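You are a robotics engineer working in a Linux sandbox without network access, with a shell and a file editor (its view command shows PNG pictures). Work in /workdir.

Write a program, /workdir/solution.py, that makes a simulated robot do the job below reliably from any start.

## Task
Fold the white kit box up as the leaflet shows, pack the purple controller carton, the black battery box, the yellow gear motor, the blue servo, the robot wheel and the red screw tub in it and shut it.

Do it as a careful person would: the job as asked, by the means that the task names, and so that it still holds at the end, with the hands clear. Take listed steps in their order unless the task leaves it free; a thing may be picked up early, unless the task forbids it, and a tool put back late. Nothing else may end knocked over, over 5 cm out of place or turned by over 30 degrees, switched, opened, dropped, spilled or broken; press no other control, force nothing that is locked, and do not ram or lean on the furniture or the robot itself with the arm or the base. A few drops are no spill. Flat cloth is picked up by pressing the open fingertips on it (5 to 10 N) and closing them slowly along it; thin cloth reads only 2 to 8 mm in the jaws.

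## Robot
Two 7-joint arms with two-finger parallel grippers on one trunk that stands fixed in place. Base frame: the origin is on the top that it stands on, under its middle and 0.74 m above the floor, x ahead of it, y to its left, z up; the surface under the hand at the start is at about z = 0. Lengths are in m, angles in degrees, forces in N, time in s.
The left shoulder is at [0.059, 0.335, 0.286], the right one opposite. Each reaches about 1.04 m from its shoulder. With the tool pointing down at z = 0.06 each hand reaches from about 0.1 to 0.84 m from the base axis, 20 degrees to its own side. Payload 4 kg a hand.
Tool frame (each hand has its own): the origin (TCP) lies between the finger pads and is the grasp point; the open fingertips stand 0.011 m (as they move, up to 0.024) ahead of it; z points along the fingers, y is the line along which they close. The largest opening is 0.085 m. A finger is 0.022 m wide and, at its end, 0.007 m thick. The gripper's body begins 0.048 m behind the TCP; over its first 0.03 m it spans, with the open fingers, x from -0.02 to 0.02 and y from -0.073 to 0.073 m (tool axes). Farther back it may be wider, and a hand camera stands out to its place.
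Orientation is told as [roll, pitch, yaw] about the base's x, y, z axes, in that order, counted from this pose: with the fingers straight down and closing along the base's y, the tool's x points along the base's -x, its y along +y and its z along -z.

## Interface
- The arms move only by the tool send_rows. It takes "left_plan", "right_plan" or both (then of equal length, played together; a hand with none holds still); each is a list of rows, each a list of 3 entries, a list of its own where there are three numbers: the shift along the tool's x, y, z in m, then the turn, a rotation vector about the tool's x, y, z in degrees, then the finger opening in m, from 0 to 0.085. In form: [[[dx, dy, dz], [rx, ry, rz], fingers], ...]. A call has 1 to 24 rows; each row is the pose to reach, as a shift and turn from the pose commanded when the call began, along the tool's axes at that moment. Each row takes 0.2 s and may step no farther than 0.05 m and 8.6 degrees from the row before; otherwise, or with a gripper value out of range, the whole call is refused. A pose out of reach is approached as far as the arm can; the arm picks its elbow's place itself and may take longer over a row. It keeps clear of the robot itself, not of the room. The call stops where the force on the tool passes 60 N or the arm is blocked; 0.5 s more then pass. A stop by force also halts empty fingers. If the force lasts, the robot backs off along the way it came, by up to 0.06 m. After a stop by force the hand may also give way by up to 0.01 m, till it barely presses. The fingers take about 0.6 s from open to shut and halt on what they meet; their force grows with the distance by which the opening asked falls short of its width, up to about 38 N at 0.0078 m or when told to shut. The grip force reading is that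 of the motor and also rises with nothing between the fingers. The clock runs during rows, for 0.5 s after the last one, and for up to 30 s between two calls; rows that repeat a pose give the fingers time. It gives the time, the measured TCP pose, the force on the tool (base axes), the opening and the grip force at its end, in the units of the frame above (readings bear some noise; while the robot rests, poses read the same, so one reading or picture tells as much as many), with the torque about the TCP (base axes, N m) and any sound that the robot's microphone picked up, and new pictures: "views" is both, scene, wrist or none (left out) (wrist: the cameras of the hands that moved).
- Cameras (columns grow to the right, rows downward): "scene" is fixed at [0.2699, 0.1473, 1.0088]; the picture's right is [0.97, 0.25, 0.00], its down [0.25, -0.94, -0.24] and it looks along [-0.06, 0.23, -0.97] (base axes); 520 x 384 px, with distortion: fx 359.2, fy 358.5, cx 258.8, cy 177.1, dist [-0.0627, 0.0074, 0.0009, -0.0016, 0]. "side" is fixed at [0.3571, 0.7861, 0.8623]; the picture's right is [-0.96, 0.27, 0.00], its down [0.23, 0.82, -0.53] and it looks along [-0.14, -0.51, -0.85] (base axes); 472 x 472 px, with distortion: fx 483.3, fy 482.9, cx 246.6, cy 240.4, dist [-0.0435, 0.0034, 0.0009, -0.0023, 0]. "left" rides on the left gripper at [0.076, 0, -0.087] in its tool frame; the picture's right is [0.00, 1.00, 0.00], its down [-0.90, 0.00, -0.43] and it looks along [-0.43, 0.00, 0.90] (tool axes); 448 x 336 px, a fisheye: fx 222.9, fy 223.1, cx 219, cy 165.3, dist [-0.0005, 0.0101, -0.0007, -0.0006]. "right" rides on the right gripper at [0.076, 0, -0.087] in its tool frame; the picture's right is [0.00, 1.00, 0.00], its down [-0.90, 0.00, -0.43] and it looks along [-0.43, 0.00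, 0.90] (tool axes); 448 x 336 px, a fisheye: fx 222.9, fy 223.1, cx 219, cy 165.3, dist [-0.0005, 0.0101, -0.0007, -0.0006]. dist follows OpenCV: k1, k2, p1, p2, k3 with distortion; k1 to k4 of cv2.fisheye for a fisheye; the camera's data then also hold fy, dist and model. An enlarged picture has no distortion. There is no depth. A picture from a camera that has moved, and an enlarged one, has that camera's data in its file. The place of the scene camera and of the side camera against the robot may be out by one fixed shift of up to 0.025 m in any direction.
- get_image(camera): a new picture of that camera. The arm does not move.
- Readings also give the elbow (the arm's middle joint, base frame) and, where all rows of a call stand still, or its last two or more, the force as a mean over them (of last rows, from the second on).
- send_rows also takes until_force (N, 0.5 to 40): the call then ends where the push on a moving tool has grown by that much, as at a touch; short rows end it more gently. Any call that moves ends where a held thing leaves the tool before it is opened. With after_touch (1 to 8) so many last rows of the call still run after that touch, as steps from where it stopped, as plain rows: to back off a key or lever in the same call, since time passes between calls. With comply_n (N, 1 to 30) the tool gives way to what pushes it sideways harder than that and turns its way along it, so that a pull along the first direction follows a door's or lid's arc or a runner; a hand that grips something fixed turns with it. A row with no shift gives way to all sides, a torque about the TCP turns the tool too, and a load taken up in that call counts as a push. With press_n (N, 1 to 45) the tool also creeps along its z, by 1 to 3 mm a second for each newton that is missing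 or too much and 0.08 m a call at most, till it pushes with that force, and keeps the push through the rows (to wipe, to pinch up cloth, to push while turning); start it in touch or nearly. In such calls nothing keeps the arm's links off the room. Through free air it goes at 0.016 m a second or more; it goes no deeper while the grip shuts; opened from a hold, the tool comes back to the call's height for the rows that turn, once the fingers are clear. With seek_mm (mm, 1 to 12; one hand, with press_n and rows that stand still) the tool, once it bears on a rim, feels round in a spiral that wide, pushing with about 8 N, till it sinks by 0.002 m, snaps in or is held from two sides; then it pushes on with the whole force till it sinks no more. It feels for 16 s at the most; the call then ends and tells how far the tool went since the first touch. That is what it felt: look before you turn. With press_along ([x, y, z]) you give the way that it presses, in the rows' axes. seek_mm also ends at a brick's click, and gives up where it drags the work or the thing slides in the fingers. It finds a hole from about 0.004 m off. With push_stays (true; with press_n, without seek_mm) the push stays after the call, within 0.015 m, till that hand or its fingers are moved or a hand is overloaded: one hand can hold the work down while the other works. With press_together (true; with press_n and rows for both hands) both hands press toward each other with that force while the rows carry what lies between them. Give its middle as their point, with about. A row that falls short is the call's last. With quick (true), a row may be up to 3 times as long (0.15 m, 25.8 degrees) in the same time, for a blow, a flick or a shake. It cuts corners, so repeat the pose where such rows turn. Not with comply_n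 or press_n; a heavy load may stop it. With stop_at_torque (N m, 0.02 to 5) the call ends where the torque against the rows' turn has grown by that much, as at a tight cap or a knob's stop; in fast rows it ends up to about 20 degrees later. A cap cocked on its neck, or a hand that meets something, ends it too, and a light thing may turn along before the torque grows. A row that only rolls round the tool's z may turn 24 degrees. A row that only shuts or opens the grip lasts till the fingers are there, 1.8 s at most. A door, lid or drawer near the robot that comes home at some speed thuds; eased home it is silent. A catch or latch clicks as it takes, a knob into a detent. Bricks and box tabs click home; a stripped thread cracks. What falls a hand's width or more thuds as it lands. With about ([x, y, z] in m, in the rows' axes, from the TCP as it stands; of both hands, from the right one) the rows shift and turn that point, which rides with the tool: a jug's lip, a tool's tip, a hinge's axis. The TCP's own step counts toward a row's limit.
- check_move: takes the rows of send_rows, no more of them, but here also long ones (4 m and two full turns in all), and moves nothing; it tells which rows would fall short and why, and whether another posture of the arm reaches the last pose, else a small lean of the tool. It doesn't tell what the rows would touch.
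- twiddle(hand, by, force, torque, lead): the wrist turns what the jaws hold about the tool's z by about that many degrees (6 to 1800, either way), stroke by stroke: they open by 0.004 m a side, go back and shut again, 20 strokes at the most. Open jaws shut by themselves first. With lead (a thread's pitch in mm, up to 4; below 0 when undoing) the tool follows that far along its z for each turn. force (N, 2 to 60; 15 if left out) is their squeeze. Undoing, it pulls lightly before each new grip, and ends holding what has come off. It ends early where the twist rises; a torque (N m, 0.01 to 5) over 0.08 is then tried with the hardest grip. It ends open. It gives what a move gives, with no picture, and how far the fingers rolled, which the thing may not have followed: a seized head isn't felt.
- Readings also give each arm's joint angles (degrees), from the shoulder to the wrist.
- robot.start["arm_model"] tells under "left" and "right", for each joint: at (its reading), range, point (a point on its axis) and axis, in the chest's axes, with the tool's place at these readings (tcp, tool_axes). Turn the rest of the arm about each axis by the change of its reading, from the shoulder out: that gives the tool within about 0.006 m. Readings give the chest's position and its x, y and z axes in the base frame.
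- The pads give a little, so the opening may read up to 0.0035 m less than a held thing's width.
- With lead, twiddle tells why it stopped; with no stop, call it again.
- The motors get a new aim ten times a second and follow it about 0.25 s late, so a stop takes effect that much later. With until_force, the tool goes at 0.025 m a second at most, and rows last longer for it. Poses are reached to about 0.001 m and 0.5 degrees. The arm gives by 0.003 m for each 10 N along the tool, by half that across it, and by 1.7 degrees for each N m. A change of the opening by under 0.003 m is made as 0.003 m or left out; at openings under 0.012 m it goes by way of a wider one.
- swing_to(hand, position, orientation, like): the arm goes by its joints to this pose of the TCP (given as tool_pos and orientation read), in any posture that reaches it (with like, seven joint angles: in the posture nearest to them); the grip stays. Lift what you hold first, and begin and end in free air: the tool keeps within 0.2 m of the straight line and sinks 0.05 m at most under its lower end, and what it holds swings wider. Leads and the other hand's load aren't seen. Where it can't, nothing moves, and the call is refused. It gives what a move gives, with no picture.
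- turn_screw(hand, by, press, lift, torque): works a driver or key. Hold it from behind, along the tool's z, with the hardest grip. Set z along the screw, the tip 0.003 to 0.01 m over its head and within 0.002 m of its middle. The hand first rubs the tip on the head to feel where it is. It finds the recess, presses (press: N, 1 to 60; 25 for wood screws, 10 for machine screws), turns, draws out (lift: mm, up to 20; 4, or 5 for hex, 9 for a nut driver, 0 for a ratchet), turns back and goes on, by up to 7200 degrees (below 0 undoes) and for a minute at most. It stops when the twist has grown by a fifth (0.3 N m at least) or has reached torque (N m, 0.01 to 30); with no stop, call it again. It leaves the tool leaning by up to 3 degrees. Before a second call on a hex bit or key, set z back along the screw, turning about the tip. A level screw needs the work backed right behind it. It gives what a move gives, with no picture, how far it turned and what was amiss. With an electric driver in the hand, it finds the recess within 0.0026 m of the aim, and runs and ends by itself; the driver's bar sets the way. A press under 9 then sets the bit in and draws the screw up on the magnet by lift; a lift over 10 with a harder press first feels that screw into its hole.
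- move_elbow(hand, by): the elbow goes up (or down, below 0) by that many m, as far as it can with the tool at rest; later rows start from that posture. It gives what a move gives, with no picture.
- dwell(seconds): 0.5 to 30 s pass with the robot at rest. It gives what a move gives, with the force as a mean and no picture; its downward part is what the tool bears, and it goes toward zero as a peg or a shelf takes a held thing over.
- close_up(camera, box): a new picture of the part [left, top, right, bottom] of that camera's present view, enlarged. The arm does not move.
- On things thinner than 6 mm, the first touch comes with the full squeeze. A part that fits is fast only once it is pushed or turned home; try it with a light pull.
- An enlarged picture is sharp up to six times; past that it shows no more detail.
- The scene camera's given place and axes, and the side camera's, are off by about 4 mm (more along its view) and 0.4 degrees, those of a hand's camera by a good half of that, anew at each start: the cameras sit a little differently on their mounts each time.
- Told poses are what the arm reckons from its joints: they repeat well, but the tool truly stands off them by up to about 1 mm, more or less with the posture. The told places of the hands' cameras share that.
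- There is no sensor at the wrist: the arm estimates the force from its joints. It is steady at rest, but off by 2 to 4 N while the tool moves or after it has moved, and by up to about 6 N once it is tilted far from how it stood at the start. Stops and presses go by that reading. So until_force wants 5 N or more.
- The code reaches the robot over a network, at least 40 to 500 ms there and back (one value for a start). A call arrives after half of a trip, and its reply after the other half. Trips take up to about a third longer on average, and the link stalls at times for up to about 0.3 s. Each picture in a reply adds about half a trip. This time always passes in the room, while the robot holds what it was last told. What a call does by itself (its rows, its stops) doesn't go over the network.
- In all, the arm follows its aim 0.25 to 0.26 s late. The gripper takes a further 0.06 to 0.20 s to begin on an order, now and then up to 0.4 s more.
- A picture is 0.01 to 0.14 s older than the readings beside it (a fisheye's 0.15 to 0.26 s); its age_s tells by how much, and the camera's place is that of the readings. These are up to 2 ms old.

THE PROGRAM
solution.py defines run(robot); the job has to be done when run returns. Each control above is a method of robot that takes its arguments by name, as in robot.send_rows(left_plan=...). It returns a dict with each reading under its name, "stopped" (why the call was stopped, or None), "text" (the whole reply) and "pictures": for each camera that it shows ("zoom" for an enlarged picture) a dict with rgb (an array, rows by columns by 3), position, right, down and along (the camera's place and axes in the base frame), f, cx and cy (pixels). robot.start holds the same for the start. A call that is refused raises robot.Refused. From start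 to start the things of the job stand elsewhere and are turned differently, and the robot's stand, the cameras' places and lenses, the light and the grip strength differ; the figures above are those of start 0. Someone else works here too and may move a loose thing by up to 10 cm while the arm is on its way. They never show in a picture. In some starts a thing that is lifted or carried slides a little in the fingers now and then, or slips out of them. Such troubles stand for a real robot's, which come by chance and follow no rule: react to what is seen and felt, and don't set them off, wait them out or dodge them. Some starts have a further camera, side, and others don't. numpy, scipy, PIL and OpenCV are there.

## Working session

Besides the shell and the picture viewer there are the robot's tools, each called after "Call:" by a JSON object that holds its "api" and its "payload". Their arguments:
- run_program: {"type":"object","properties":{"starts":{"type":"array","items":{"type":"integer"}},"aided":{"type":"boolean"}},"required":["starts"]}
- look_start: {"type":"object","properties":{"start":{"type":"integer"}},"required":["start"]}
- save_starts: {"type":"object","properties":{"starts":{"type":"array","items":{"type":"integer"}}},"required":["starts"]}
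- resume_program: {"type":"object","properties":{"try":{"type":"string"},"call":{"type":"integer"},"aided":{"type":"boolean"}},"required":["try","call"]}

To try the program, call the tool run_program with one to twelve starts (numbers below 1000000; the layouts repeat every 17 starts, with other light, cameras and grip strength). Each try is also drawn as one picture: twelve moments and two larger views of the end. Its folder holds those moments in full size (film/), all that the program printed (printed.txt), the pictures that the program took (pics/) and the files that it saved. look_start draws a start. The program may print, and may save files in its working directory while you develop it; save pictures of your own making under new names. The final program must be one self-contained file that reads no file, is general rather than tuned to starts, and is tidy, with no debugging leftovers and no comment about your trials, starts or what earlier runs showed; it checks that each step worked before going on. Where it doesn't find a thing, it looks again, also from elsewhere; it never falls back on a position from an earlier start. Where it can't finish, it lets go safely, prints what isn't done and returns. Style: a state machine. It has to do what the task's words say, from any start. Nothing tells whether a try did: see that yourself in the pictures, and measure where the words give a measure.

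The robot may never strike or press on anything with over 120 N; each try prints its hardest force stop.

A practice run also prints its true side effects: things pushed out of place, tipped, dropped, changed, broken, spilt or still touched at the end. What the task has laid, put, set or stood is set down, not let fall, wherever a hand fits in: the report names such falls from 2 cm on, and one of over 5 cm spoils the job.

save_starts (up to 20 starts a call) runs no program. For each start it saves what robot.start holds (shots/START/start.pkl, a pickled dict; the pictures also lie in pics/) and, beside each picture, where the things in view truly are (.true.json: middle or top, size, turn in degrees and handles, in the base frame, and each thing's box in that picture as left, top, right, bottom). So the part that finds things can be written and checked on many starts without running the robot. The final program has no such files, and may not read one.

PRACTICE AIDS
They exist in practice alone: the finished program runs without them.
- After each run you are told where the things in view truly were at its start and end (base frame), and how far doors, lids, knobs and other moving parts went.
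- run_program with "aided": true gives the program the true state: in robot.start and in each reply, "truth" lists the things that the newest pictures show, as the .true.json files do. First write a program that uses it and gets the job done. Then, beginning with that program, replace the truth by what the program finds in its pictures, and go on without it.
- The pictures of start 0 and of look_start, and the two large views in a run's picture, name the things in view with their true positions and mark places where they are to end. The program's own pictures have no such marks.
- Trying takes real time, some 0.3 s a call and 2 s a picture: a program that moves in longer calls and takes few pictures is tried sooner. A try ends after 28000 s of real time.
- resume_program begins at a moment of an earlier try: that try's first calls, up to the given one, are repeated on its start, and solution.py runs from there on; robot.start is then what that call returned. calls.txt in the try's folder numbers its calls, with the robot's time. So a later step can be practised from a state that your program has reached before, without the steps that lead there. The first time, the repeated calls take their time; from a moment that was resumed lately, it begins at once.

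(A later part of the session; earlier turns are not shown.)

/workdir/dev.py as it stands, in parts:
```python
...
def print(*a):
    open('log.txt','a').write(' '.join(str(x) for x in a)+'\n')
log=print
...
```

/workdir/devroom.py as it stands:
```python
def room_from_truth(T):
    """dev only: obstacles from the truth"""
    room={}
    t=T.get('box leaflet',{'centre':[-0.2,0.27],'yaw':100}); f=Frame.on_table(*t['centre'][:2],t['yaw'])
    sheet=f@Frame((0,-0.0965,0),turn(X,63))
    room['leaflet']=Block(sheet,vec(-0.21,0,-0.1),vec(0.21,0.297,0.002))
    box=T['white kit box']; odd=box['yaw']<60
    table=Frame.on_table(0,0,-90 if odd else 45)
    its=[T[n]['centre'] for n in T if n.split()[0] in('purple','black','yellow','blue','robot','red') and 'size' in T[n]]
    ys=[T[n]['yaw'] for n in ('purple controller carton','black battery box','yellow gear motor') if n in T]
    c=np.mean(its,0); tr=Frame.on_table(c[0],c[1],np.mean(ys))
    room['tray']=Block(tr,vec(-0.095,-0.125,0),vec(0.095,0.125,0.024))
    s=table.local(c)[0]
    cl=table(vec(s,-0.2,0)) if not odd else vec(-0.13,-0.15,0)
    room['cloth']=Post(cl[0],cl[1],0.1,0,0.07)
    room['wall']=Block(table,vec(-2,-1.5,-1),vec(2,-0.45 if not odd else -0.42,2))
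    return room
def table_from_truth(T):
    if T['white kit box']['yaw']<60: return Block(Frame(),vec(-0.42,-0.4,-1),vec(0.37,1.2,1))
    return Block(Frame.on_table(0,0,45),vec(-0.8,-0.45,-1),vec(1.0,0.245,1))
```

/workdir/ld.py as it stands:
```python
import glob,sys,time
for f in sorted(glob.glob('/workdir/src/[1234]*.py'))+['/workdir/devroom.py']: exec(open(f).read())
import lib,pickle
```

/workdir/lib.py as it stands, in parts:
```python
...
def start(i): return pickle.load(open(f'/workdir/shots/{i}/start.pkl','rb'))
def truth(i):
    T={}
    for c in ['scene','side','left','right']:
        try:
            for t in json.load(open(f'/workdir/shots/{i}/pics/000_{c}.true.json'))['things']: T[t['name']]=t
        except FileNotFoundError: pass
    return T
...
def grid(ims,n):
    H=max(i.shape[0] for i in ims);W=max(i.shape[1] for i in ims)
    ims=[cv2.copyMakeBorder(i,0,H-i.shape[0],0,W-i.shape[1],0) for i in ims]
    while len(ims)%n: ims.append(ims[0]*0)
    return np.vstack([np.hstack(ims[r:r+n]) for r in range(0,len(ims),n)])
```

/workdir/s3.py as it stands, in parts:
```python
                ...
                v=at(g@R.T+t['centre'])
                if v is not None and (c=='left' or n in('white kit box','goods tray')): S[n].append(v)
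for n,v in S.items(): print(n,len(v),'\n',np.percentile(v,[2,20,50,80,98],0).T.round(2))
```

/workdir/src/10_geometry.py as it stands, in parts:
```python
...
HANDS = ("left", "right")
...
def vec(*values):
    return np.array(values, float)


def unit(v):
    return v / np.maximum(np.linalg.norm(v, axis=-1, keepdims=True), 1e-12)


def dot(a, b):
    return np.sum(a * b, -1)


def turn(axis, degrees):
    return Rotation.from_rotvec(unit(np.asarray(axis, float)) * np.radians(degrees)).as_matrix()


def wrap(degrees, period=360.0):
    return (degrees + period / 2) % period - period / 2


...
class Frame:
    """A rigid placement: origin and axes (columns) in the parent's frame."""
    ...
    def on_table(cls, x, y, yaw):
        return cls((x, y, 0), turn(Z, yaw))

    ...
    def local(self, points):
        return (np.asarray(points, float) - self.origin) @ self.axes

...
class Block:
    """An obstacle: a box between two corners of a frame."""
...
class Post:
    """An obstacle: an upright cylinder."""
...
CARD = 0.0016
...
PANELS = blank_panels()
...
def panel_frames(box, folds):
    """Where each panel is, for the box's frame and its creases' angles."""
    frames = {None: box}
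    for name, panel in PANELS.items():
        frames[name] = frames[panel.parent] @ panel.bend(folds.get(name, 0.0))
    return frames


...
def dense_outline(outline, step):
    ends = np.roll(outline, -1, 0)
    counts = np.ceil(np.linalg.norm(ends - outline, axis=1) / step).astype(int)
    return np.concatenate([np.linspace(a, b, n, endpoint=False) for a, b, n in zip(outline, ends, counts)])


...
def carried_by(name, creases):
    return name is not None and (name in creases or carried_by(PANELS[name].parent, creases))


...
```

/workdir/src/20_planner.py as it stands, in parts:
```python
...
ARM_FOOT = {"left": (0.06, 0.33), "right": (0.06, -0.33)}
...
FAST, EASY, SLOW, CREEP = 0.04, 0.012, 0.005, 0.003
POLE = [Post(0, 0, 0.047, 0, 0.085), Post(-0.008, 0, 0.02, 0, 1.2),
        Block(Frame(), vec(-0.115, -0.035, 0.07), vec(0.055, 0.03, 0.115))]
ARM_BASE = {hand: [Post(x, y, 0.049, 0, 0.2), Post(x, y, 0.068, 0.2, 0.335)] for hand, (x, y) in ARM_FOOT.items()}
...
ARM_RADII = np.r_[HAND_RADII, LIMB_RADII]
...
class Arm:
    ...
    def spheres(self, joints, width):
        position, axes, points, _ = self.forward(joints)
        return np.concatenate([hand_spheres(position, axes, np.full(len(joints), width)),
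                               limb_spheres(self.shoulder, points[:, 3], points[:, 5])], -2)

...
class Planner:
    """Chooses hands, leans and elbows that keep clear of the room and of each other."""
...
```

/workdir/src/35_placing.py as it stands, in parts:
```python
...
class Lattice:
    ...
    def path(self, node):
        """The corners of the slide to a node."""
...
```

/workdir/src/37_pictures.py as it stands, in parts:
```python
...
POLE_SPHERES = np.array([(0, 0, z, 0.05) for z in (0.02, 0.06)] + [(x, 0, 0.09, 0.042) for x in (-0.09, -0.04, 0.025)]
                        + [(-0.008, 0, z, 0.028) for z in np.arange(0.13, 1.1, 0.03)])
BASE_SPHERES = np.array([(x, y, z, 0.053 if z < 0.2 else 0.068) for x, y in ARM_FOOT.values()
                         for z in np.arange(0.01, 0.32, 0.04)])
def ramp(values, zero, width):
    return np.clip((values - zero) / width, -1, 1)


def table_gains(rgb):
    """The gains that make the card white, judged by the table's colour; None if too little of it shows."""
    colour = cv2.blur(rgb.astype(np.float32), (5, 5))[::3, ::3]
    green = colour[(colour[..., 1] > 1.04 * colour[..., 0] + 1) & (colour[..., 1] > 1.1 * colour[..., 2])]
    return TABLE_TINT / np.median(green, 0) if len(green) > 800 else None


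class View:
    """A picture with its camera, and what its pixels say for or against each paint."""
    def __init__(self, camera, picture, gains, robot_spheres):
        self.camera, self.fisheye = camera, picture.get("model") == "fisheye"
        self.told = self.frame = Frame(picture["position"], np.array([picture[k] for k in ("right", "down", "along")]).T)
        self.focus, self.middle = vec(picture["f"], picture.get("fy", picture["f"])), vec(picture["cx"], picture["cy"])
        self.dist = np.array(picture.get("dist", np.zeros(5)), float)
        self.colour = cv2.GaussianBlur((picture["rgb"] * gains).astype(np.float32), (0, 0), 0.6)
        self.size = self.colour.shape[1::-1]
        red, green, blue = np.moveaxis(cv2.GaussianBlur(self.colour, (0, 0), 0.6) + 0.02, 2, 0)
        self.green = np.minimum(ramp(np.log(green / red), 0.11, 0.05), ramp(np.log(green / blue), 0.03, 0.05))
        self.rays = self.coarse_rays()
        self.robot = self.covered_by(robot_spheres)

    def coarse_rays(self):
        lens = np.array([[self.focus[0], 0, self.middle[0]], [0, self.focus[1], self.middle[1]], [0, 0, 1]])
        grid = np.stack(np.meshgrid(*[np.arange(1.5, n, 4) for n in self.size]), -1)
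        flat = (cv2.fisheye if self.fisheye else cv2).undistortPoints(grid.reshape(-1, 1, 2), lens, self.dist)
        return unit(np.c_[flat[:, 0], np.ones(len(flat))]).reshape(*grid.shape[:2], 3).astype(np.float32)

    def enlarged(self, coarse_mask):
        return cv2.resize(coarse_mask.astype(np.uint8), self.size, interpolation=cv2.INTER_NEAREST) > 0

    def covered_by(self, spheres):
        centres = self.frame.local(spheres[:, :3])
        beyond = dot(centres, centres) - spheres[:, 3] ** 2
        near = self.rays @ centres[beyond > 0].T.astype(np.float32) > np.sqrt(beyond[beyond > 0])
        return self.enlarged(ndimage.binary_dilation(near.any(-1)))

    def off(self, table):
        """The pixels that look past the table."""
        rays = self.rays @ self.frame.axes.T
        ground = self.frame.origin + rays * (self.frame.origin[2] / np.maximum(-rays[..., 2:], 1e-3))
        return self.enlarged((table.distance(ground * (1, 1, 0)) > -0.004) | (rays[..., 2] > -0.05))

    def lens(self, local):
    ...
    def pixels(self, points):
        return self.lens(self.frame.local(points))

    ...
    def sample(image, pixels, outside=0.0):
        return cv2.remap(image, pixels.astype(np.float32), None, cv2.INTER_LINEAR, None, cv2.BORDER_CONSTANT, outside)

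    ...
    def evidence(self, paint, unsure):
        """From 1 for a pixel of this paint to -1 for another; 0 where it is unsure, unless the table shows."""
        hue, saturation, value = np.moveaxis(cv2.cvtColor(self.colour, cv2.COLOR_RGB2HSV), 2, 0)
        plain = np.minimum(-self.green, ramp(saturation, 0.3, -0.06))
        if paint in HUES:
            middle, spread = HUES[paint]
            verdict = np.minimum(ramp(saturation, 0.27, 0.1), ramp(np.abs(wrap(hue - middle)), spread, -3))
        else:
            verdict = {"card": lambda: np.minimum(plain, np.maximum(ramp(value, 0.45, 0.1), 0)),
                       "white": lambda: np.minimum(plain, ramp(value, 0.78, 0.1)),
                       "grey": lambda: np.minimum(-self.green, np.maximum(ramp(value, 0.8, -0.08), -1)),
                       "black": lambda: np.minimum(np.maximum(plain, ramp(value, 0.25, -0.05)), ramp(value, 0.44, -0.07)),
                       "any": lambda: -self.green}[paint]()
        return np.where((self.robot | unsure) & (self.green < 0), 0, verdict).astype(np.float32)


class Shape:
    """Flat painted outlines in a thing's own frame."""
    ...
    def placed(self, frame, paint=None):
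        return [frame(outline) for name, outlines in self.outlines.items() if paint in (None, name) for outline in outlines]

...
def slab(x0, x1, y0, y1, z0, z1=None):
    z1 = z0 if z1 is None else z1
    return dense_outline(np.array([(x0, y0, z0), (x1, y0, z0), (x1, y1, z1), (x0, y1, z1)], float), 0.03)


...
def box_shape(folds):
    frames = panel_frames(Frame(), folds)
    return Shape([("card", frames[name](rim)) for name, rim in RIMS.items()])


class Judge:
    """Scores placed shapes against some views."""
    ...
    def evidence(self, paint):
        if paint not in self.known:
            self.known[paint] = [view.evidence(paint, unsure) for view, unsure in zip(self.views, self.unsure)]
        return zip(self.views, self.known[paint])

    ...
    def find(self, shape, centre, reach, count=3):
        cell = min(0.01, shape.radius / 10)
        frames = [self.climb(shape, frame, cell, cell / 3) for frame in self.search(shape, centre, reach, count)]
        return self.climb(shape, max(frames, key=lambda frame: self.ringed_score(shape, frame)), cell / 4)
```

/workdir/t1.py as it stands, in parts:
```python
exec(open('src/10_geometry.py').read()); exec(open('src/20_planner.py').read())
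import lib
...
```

View /workdir/v/a.png

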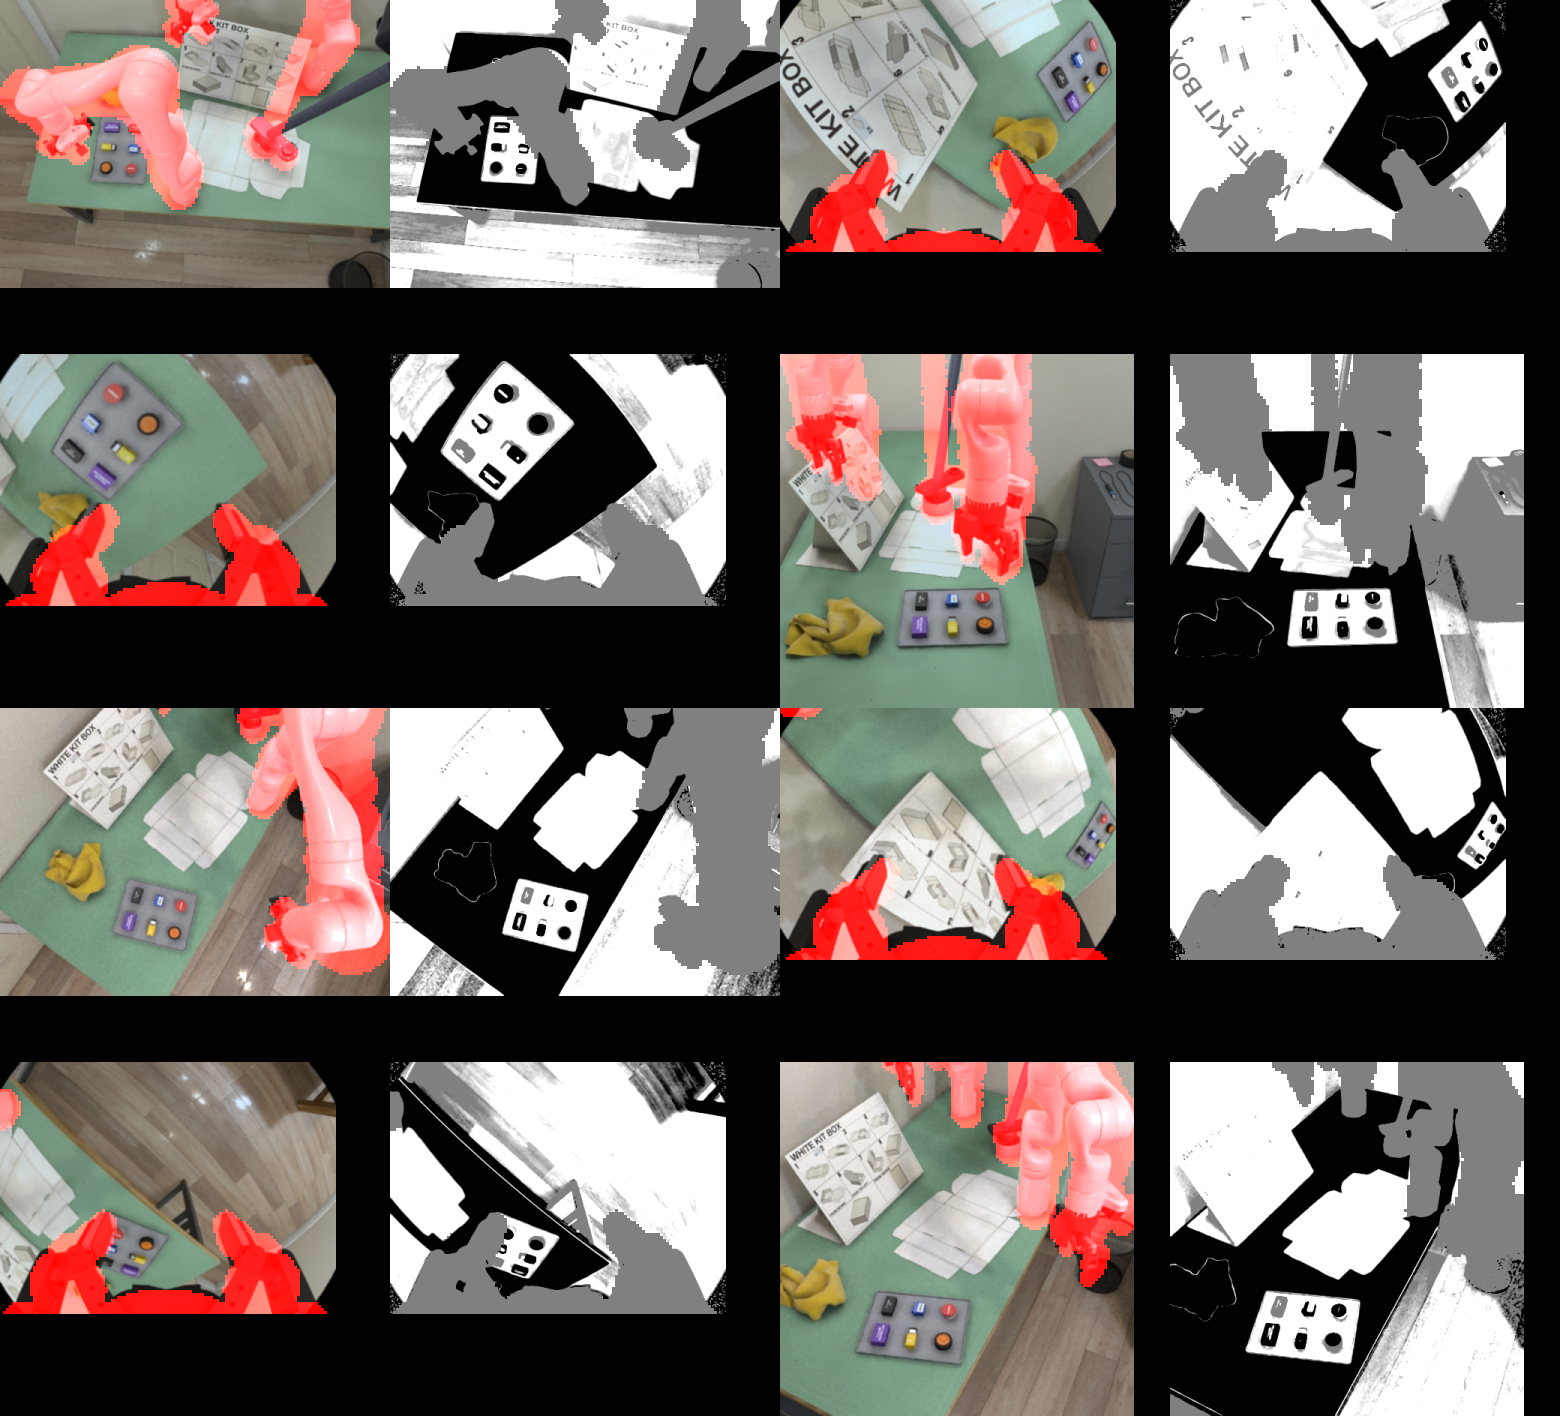

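```bash
cd /workdir && cat > v2.py <<'E'
import os; os.environ['OMP_NUM_THREADS']='1'
exec(open('/workdir/ld.py').read())
# carve the pole: dark bluish pixels in all views of all starts
g=np.stack(np.meshgrid(np.arange(-0.5,0.12,0.004),np.arange(-0.1,0.1,0.004),np.arange(0,1.2,0.02),indexing='ij'),-1)
yes=np.zeros(g.shape[:3]); n=np.zeros(g.shape[:3])
for i in range(17):
    st=lib.start(i); pl=Planner(st)
    sp=np.concatenate([BASE_SPHERES]+[np.c_[pl.arms[h].spheres(np.radians(st[h+'_joint angles'])[None],0.085)[0],ARM_RADII] for h in HANDS])
    for c in('scene','side'):
        p=st['pictures'][c]; v=View(c,p,table_gains(p['rgb']),sp); col=v.colour
        e=((col[...,2]>col[...,0]*1.1)&(col.max(2)<0.6)&(col[...,2]>col[...,1])).astype(np.float32)*2-1; e[v.robot]=0
        s=v.sample(e,v.pixels(g.reshape(g.shape[0],-1,3))).reshape(g.shape[:3]); yes+=s>0.3; n+=np.abs(s)>0.3
r=yes/np.maximum(n,4)
for k in range(0,g.shape[2],2):
    m=r[:,:,k]>0.8*r[:,:,k].max(); P=g[:,:,k][m]
    if r[:,:,k].max()>0.3: print(P.mean(0).round(3),P.min(0)[:2],P.max(0)[:2],r[:,:,k].max().round(2),int(n[:,:,k][m].mean()))
E
python3 v2.py; python3 - <<'E'
import sys; sys.path.insert(0,'/workdir')
import lib,cv2
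a=[cv2.resize(lib.start(i)['pictures'][c]['rgb'][:,:,::-1],None,fx=1.4,fy=1.4,interpolation=cv2.INTER_CUBIC) for i,c in((15,'side'),(10,'side'))]
cv2.imwrite('/workdir/v/a.png',lib.grid(a,2))
E
```

```text
[-0.029 -0.031  0.   ] [-0.08  -0.044] [ 0.008 -0.012] 0.73 18
[-0.021 -0.014  0.04 ] [-0.068 -0.028] [0. 0.] 0.94 17
[-0.031 -0.015  0.08 ] [-0.088 -0.032] [0.02  0.008] 1.0 17
[-0.035  0.007  0.12 ] [-0.092 -0.016] [0.044 0.024] 1.0 17
[-0.017  0.014  0.16 ] [-0.044  0.   ] [0.008 0.032] 0.94 17
[-0.026  0.013  0.2  ] [-0.048 -0.004] [0.    0.028] 0.84 18
[-0.031  0.014  0.24 ] [-0.048 -0.008] [-0.008  0.036] 0.88 18
[-0.046  0.009  0.28 ] [-0.06  -0.008] [-0.032  0.024] 0.88 17
[-0.058  0.008  0.32 ] [-0.072 -0.008] [-0.04   0.024] 0.87 14
[-0.065  0.007  0.36 ] [-0.08  -0.008] [-0.052  0.024] 0.88 15
[-0.078  0.006  0.4  ] [-0.096 -0.008] [-0.064  0.024] 0.87 14
[-0.093  0.003  0.44 ] [-0.108 -0.02 ] [-0.076  0.02 ] 0.88 14
[-0.103  0.001  0.48 ] [-0.12  -0.016] [-0.084  0.024] 0.85 12
[-0.115  0.003  0.52 ] [-0.124 -0.016] [-0.1    0.016] 0.83 11
[-0.124  0.     0.56 ] [-0.136 -0.02 ] [-0.108  0.016] 0.82 9
[-0.137 -0.011  0.6  ] [-0.176 -0.1  ] [-0.116  0.016] 0.78 7
[-0.159 -0.051  0.64 ] [-0.184 -0.1  ] [-0.128  0.012] 0.83 4
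[-0.164 -0.04   0.68 ] [-0.184 -0.092] [-0.116  0.068] 0.83 4
[-0.164 -0.008  0.72 ] [-0.168 -0.016] [-0.16  -0.004] 1.0 4
[-0.16   0.044  0.76 ] [-0.16   0.044] [-0.16   0.044] 1.0 4
[-0.158  0.025  0.8  ] [-0.172  0.004] [-0.136  0.068] 0.75 3
[-0.137  0.062  0.84 ] [-0.14   0.056] [-0.136  0.068] 0.75 3
[-0.148  0.096  0.88 ] [-0.148  0.096] [-0.148  0.096] 0.75 3
```

View /workdir/v/a.png

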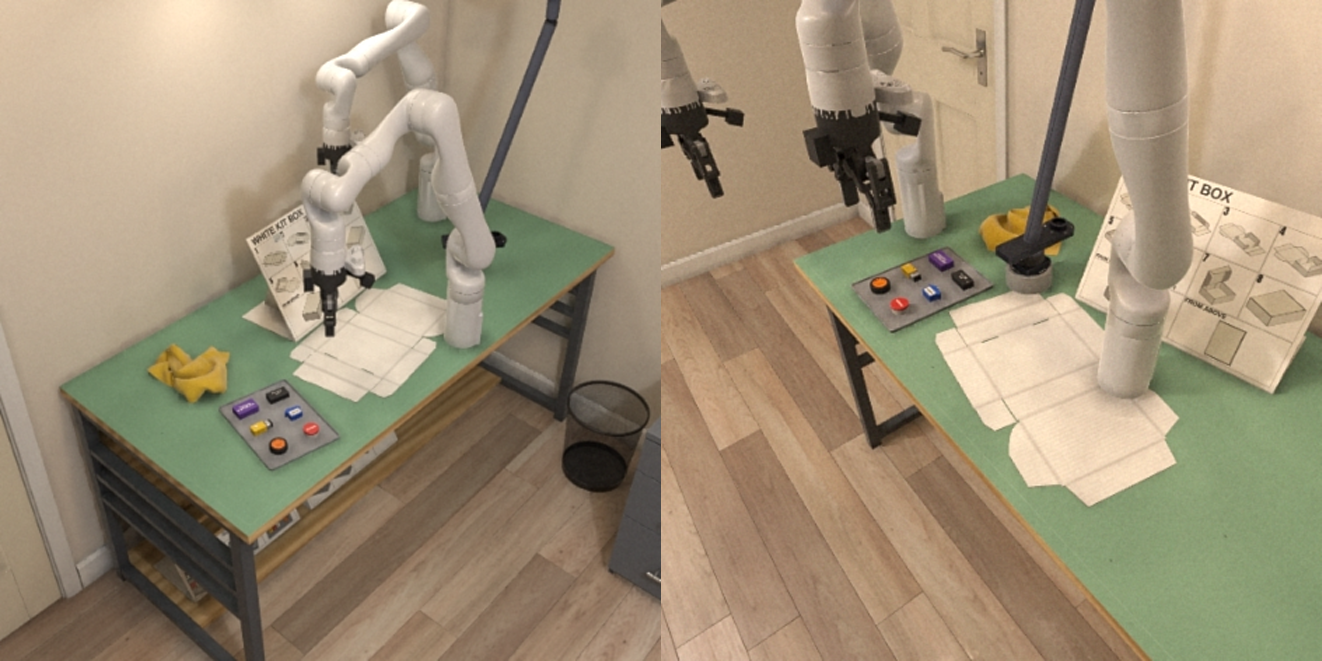

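```bash
cd /workdir && python3 - <<'E'
import re
s=open('src/20_planner.py').read()
s=s.replace('''POLE = [Post(0, 0, 0.047, 0, 0.085), Post(-0.008, 0, 0.02, 0, 1.2),
        Block(Frame(), vec(-0.115, -0.035, 0.07), vec(0.055, 0.03, 0.115))]''','''MAST = Frame((0, 0, 0.115), turn(Y, -15.6))
POLE = [Post(0, 0, 0.047, 0, 0.085), Block(MAST, vec(-0.019, -0.019, 0), vec(0.019, 0.022, 1.0)),
        Block(Frame(), vec(-0.115, -0.035, 0.07), vec(0.055, 0.03, 0.115))]''')
open('src/20_planner.py','w').write(s)
s=open('src/37_pictures.py').read()
s=s.replace("[(-0.008, 0, z, 0.028) for z in np.arange(0.13, 1.1, 0.03)]","[(*MAST(Z * z), 0.028) for z in np.arange(0, 0.8, 0.03)]")
s=s.replace('''        self.green = np.minimum(ramp(np.log(green / red), 0.11, 0.05), ramp(np.log(green / blue), 0.03, 0.05))
        self.rays = self.coarse_rays()
        self.robot = self.covered_by(robot_spheres)
''','''        self.rays = self.coarse_rays()
        rim = self.enlarged(self.rays[..., 2] < 0.47)
        self.green = np.minimum(ramp(np.log(green / red), 0.11, 0.05), ramp(np.log(green / blue), 0.03, 0.05))
        self.green[rim | (green < 0.17)] = -1
        self.robot = self.covered_by(robot_spheres) | rim
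''')
open('src/37_pictures.py','w').write(s)
E
cat > v3.py <<'E'
exec(open('/workdir/ld.py').read())
p=lib.start(15)['pictures']['side']; tb=Frame.on_table(0,0,45)
def g(px,z):
    u=(np.array(px)/1.4-[p['cx'],p['cy']])/p['f']; d=np.array(p['along'])+u[0]*np.array(p['right'])+u[1]*np.array(p['down']); o=np.array(p['position'])
    return tb.local(o+d*(z-o[2])/d[2]).round(2)
print('skirting',g((505,372),-0.74),g((560,400),-0.74),g((655,440),-0.74))
print('table',g((62,388),0),g((245,540),0),g((614,247),0))
print('back skirting',g((100,572),-0.74))
E
python3 v3.py
```

```text
skirting [-0.5  -0.09 -0.74] [-0.5   0.16 -0.74] [-0.55  0.52 -0.74]
table [ 1.1  -0.42  0.  ] [1.11 0.28 0.  ] [-0.44  0.26  0.  ]
back skirting [ 1.12 -0.45 -0.74]
```

```bash
cd /workdir && sed -i 's/"grey": lambda: np.minimum(-self.green, np.maximum(ramp(value, 0.8, -0.08), -1)),/"grey": lambda: np.minimum(plain, ramp(value, 0.8, -0.08)),/' src/37_pictures.py && cat > src/38_tracking.py <<'E'
# ---------------------------------------------------------------- following the box

CAMERAS = ("scene", "side", "left", "right")
CREASES = [name for name in PANELS if name != "floor"]
MOUNT_SPREAD = {"scene": (0.013, 0.45), "side": (0.013, 0.45), "left": (0.0025, 0.25), "right": (0.0025, 0.25)}
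POSTURE_SPREAD = {"scene": (0.0003, 0.01), "side": (0.0003, 0.01), "left": (0.0005, 0.08), "right": (0.0005, 0.08)}


def edge_samples():
    """Points along the panels' edges: their panel, place and direction."""
    names, points, tangents = [], [], []
    for name, panel in PANELS.items():
        rim = dense_outline(panel.outline, 0.008)
        steps = np.roll(rim, -1, 0) - rim
        long = np.linalg.norm(steps, axis=1) > 0.004
        names += [name] * long.sum()
        points.append((rim + steps / 2)[long])
        tangents.append(unit(steps[long]))
    return names, np.concatenate(points), np.concatenate(tangents)


EDGE_PANELS, EDGE_POINTS, EDGE_TANGENTS = edge_samples()
EDGE_CARRIED = np.array([[carried_by(name, [crease]) for crease in CREASES] for name in EDGE_PANELS])


def six(spread):
    return np.repeat([spread[0], np.radians(spread[1])], 3)


class Tracker:
    """The box's place, its creases and the cameras' mounts, fitted together to the card's outline on the table."""

    def __init__(self):
        self.state = np.zeros(3 + len(CREASES) + 6 * len(CAMERAS))
        self.cov = np.diag(np.r_[np.ones(3), np.full(len(CREASES), np.radians(0.7)),
                                 np.ravel([six(MOUNT_SPREAD[camera]) for camera in CAMERAS])] ** 2)

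    @property
    def box(self):
        return Frame.on_table(*self.state[:2], np.degrees(self.state[2]))

    @property
    def folds(self):
        return dict(zip(CREASES, np.degrees(self.state[3:])))

    def doubt(self, crease=None):
        """How unsure a crease's angle is, or else the place of the card's far ends."""
        spread = np.sqrt(np.diag(self.cov))
        return np.degrees(spread[3 + CREASES.index(crease)]) if crease else np.linalg.norm(spread[:3] * (1, 1, 0.2))

    def reset(self, index, value, spread):
        self.state[index], self.cov[index], self.cov[:, index] = value, 0, 0
        self.cov[index, index] = spread ** 2

    def put_box(self, frame, spread):
        for index, value in enumerate((*frame.origin[:2], np.radians(frame.yaw))):
            self.reset(index, value, spread * (5 if index == 2 else 1))

    def put_folds(self, folds, spread):
        for name, angle in folds.items():
            self.reset(3 + CREASES.index(name), np.radians(angle), np.radians(spread))

    def loosen(self, shift, bend):
        bends = np.radians(bend) * np.where(np.abs(self.state[3:3 + len(CREASES)]) > 0.05, 1, 0.3)
        self.cov += np.diag(np.r_[shift, shift, 5 * shift, bends, np.tile(six((0.00005, 0.005)), len(CAMERAS))] ** 2)

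    @staticmethod
    def mount_index(view):
        return 3 + len(CREASES) + 6 * CAMERAS.index(view.camera) + np.arange(6)

    def aim(self, view, extra=0.0):
        error = self.state[self.mount_index(view)] + extra
        view.frame = view.told @ Frame(error[:3], Rotation.from_rotvec(error[3:]).as_matrix())

    def edges(self):
        """The edge samples in the base frame: places, directions, their panels' normals, and how the state moves them."""
        frames, box = panel_frames(self.box, self.folds), self.box
        axes = np.array([frames[name].axes for name in EDGE_PANELS])
        points = np.einsum("nij,nj->ni", axes, EDGE_POINTS) + [frames[name].origin for name in EDGE_PANELS]
        pivots = np.array([frames[name].axes @ np.cross(PANELS[name].outward, Z) for name in CREASES])
        centres = np.array([frames[name](PANELS[name].crease) for name in CREASES])
        bending = np.cross(pivots, points[:, None] - centres) * EDGE_CARRIED[..., None]
        sliding = np.stack([X + 0 * points, Y + 0 * points, np.cross(Z, points - box.origin)], 1)
        return points, np.einsum("nij,nj->ni", axes, EDGE_TANGENTS), axes[:, :, 2], np.concatenate([sliding, bending], 1)

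    @staticmethod
    def measure(view, card, outlines, edges, reach):
        """For the outline's samples that a view shows: how far outside the seen edge lies (px), and the slopes of that."""
        points, tangents, faces, motions = edges
        local = view.frame.local(points)
        pixels = view.lens(local)
        slopes = np.stack([view.lens(local + 1e-4 * axis) - pixels for axis in np.eye(3)], -1) / 1e-4
        along = unit(np.einsum("nij,nj->ni", slopes, tangents @ view.frame.axes))
        normals = along[:, ::-1] * (1, -1)
        thickness = np.abs(dot(normals, np.einsum("nij,nj->ni", slopes, faces @ view.frame.axes))) * CARD / 2
        mask = view.mask(outlines).astype(np.float32)
        covered = [view.sample(mask, (pixels + side * 2.5 * normals)[None], 1.0)[0] for side in (1, -1)]
        normals = normals * np.sign(covered[1] - covered[0])[:, None]
        keep = np.flatnonzero((np.abs(covered[1] - covered[0]) > 0.9) & (local[:, 2] > 0.03))
        if not len(keep):
            return np.zeros(0), np.zeros((0, motions.shape[1] + 6)), np.zeros(0)
        offsets = np.arange(-reach - 3, reach + 3.1, 0.5)
        line = pixels[keep, None] + (thickness[keep, None] + offsets)[..., None] * normals[keep, None]
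        profile = sum(view.sample(view.contrast, line + aside * along[keep, None]) for aside in (-1.5, 0, 1.5)) / 3
        rise = np.gradient(profile, axis=1)
        inside, outside = view.sample(card, line), view.sample(view.green, line)
        valid = (inside[:, :-12] > 0.3) & (outside[:, 12:] > 0.3)
        strength = np.where(valid, rise[:, 6:-6], 0) * np.exp(-0.5 * (offsets[6:-6] / reach) ** 2)
        found = strength.max(1) > 0.008
        window = strength.argmax(1)[:, None] + 6 + np.arange(-4, 5)
        peak = np.take_along_axis(rise, window, 1)
        peak = np.maximum(peak - 0.4 * peak[:, 4:5], 0) + 1e-9
        misses = (dot(peak, offsets[window]) / peak.sum(1))[found]
        keep = keep[found]
        pull = np.einsum("ni,nij->nj", normals[keep], slopes[keep])
        slope = np.c_[np.einsum("nj,nkj->nk", pull @ view.frame.axes.T, motions[keep]), -pull, np.cross(pull, local[keep])]
        return misses, slope, np.hypot(0.5, 0.0005 * np.linalg.norm(pull, axis=1))

    def update(self, judge, count=None):
        """Take the last so many views of a judge in; gives the number of edge samples that fit."""
        seen = list(judge.evidence("card"))[-(count or len(judge.views)):]
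        size, own = len(self.state), 3 + len(CREASES)
        prior = np.r_[self.state, np.zeros(6 * len(seen))]
        trust = np.diag(np.r_[np.zeros(size), np.ravel([six(POSTURE_SPREAD[view.camera]) for view, _ in seen]) ** -2.0])
        trust[:size, :size] = np.linalg.inv(self.cov)
        state = prior.copy()
        for reach in (11, 8, 6, 4, 3, 2.5, 2.5):
            information, gradient, fitting = trust.copy(), trust @ (prior - state), 0
            edges, outlines = self.edges(), box_shape(self.folds).placed(self.box)
            for k, (view, card) in enumerate(seen):
                posture = size + 6 * k + np.arange(6)
                self.aim(view, state[posture])
                misses, slope, noise = self.measure(view, card, outlines, edges, reach)
                index, slope = np.r_[:own, self.mount_index(view), posture], np.c_[slope, slope[:, own:]]
                weights = 0.3 / noise ** 2 / (1 + (misses / (0.4 * reach)) ** 2) ** 2
                information[np.ix_(index, index)] += (slope.T * weights) @ slope
                gradient[index] += slope.T @ (weights * misses)
                fitting += np.sum(np.abs(misses) < 1.2)
            cov = np.linalg.inv(information)
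            state += cov @ gradient
            self.state = state[:size].copy()
        self.cov = cov[:size, :size]
        return fitting


E
python3 - <<'E'
s=open('/workdir/src/37_pictures.py').read()
s=s.replace("self.size = self.colour.shape[1::-1]\n","self.size, self.contrast = self.colour.shape[1::-1], self.colour[..., 1] - self.colour[..., 0]\n")
open('/workdir/src/37_pictures.py','w').write(s)
E
cat > src/39_room.py <<'E'
# ---------------------------------------------------------------- the room

LEAFLET_SLOPE = Frame((0, -0.0965, 0), turn(X, 63))
LEAFLET = Shape([("card", LEAFLET_SLOPE(slab(-0.21, 0.21, y, y + 0.0495, 0))) for y in np.arange(6) * 0.0495]
                + [("card", slab(-0.21, 0.21, -0.0965, 0.0965, 0.002))])
TRAY = Shape([("grey", slab(-0.095, 0.095, -0.125, 0.125, 0.008))])
MAP_TICKS = np.arange(-1.3, 1.3, 0.005)
MAP_GRID = np.stack(np.meshgrid(MAP_TICKS, MAP_TICKS, [0.0]), -1)[:, :, 0]


def table_map(views):
    """The cells of the map where some view shows the bare table."""
    bare = np.zeros(MAP_GRID.shape[:2], bool)
    for view in views:
        offsets = MAP_GRID - view.frame.origin
        steep = np.linalg.norm(offsets, axis=-1) < 3.6 * view.frame.origin[2]
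        bare |= (view.sample(view.green, view.pixels(MAP_GRID)) > 0.5) & steep & (offsets @ view.frame.axes[:, 2] > 0)
    return ndimage.binary_opening(bare, np.ones((2, 2)))


def table_block(bare):
    """The table as the narrowest rectangle round its bare cells and the robot's feet."""
    regions = ndimage.label(ndimage.binary_dilation(ndimage.binary_opening(bare, np.ones((5, 5))), iterations=20))[0]
    cells = MAP_GRID[bare & (regions == np.bincount(regions[bare & (regions > 0)]).argmax())][::3]
    frames = [Frame.on_table(0, 0, yaw) for yaw in np.arange(0, 180, 0.5)]
    frame = min(frames, key=lambda f: np.ptp(np.percentile(cells @ f.axes[:, 1], (0.3, 99.7))))
    feet = frame.local([(x, y, 0) for x, y in ARM_FOOT.values()])
    low, high = np.percentile(frame.local(cells), (0.2, 99.8), 0)
    return Block(frame, np.minimum(low, feet.min(0) - 0.1 * X) - Z, np.maximum(high, feet.max(0) + 0.1 * X) + Z)


E
cat > v4.py <<'E'
import os; os.environ['OMP_NUM_THREADS']='1'
exec(open('/workdir/ld.py').read())
def robot_spheres(pl,rd):
    return np.concatenate([POLE_SPHERES,BASE_SPHERES]+[np.c_[pl.arms[h].spheres(np.radians(rd[h+'_joint angles'])[None],0.085)[0],ARM_RADII] for h in HANDS])
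def err(f,t,per=360):
    if t is None: return '%s'%f.origin[:2]
    return '%5.1f %5.1f %5.1f'%(*((f.origin[:2]-t['centre'][:2])*1000),wrap(f.yaw-t['yaw'],per))
ims=[]
for i in map(int,sys.argv[1:]):
    st=lib.start(i); T=lib.truth(i); pl=Planner(st); sp=robot_spheres(pl,st); t0=time.time()
    views=[View(c,p,table_gains(p['rgb']),sp) for c,p in st['pictures'].items() if c!='side' or os.environ.get('SIDE')]
    table=table_block(table_map(views)); mid=table.frame.origin
    J=Judge(views,lambda v:v.off(table)); t1=time.time()
    tray=J.find(TRAY,mid,0.8)
    J=Judge(views,lambda v:v.off(table)|(v.mask(TRAY.placed(tray))>0))
    leaf=J.find(LEAFLET,mid,0.7,5); t2=time.time()
    J=Judge(views,lambda v:v.off(table)|(v.mask(TRAY.placed(tray)+LEAFLET.placed(leaf))>0))
    box=J.find(box_shape({}),mid,0.7,5); t3=time.time()
    tr=Tracker(); tr.put_box(box,0.01); n=tr.update(J); t4=time.time()
    print(i,'table',round(table.frame.yaw,1),(table.frame.local(np.zeros(3))*-1)[:2].round(2),table.half[:2].round(2),'| tray',err(tray,T.get('goods tray'),180),'| leaf',err(leaf,T.get('box leaflet')),'| box',err(box,T['white kit box']),'| fit',err(tr.box,T['white kit box']),n,'%.1f'%(tr.doubt()*1000),np.diff([t0,t1,t2,t3,t4]).round(1),flush=True)
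E
python3 v4.py 0 1 2 3 4 5 6 7 8 > o1.txt 2>&1 & cd /workdir; python3 v4.py 9 10 11 12 13 14 15 16 > o2.txt 2>&1; wait; cat o1.txt o2.txt
```

```text
0 table 44.5 [ 0.25 -0.06] [0.68 0.36] | tray   1.2  -0.4   1.1 | leaf   2.0   3.2  -1.6 | box   2.0   1.2  -0.2 | fit   1.7  -1.0   0.1 382 3.0 [0.3 0.6 0.3 0. ]
1 table 44.5 [ 0.41 -0.08] [0.7  0.36] | tray [0.5301 0.6493] | leaf -237.1 194.4  -0.7 | box 338.6 -242.4  -0.3 | fit 350.2 -222.8   3.4 83 4.7 [0.2 0.5 0.3 0.1]
2 table 45.5 [ 0.41 -0.09] [0.7  0.35] | tray   0.9  -1.6   0.5 | leaf -217.4 197.2 -12.3 | box 318.5 -200.9  17.2 | fit 317.9 -196.7  18.9 94 4.0 [0.2 0.6 0.4 0.1]
3 table 45.5 [ 0.42 -0.07] [0.71 0.36] | tray   0.2   0.8   0.9 | leaf  -2.5   0.5   0.5 | box   0.8   7.2  -1.7 | fit  -0.5  -0.3   0.1 432 3.0 [0.2 0.5 0.5 0.1]
4 table 45.0 [ 0.41 -0.08] [0.7  0.35] | tray [0.5401 0.6246] | leaf  -3.6  -2.3   0.5 | box   1.8  -5.1  -1.1 | fit  -3.6  -0.3  -0.3 372 3.1 [0.2 0.6 0.3 0.1]
5 table 45.0 [ 0.1  -0.07] [0.7  0.35] | tray  -5.3  -0.5   1.1 | leaf -34.4  24.8  -9.3 | box  -4.5   1.8  -0.4 | fit  -2.8   1.9  -0.3 172 4.0 [0.2 0.6 0.3 0. ]
6 table 45.0 [ 0.36 -0.09] [0.65 0.35] | tray   0.8  -0.7  -0.9 | leaf -180.9 201.7  19.1 | box 183.5 -319.3 165.6 | fit 187.7 -315.9 166.8 64 3.9 [0.2 0.6 0.2 0.1]
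7 table 45.0 [ 0.42 -0.07] [0.71 0.35] | tray  -1.8  -0.9   0.6 | leaf -166.9 -19.9 111.8 | box  -2.3   0.0  -1.0 | fit  -0.2  -0.5  -0.3 210 3.2 [0.2 0.5 0.3 0.1]
8 table 44.0 [ 0.21 -0.07] [0.72 0.35] | tray   3.6   0.1  -0.1 | leaf   1.8   1.3  -0.1 | box   0.0   1.0  -0.2 | fit   1.6   0.8  -0.4 278 3.0 [0.2 0.6 0.2 0. ]
9 table 44.5 [ 0.14 -0.07] [0.76 0.35] | tray  -3.6  -2.7  -1.1 | leaf  -2.2  -2.4  -1.0 | box  -6.1  -2.2  -0.4 | fit  -3.5  -1.1  -0.4 329 3.1 [0.2 0.5 0.3 0. ]
10 table 89.5 [ 0.31 -0.01] [0.74 0.35] | tray  -5.9   3.3  -0.8 | leaf [0.0777 0.1864] | box  -4.6   3.1  -0.4 | fit  -1.9  -0.4  -0.4 181 4.4 [0.2 0.7 0.3 0.1]
11 table 45.0 [ 0.25 -0.08] [0.65 0.35] | tray   0.1  -1.6  -0.5 | leaf  -0.2   1.7   0.2 | box  -2.0  -1.3  -0.6 | fit  -0.4  -1.2   0.4 286 3.1 [0.2 0.6 0.2 0.1]
12 table 45.0 [ 0.15 -0.08] [0.66 0.35] | tray  -1.4  -6.8   0.6 | leaf  -4.3  -8.0   2.0 | box  -4.1  -6.4   1.6 | fit  -1.2  -1.9  -0.3 215 3.2 [0.2 0.8 0.3 0. ]
13 table 45.0 [ 0.17 -0.09] [0.66 0.35] | tray   0.8  -2.1  -0.2 | leaf   1.1  -2.1  -0.1 | box   0.8  -2.0  -0.1 | fit   2.0  -2.4  -0.5 194 3.6 [0.2 0.5 0.3 0. ]
14 table 45.5 [ 0.25 -0.08] [0.75 0.35] | tray  -4.7   3.7   0.5 | leaf   3.8  -1.9   0.2 | box  -0.7  -3.0   0.4 | fit  -0.1   0.7   0.2 375 3.1 [0.2 0.6 0.3 0.1]
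15 table 45.5 [ 0.41 -0.08] [0.71 0.35] | tray 547.4 -67.0  68.7 | leaf -123.1  17.9  64.5 | box  -1.8   2.3   0.0 | fit  -1.7  -0.3  -0.1 253 3.1 [0.2 0.7 0.3 0.1]
16 table 43.5 [ 0.19 -0.07] [0.73 0.35] | tray  -1.4  -0.4  -0.2 | leaf -97.5 104.2 -129.0 | box  -9.2  -1.4  -0.6 | fit  -1.6   0.3   0.4 212 3.5 [0.2 0.9 0.5 0. ]
```

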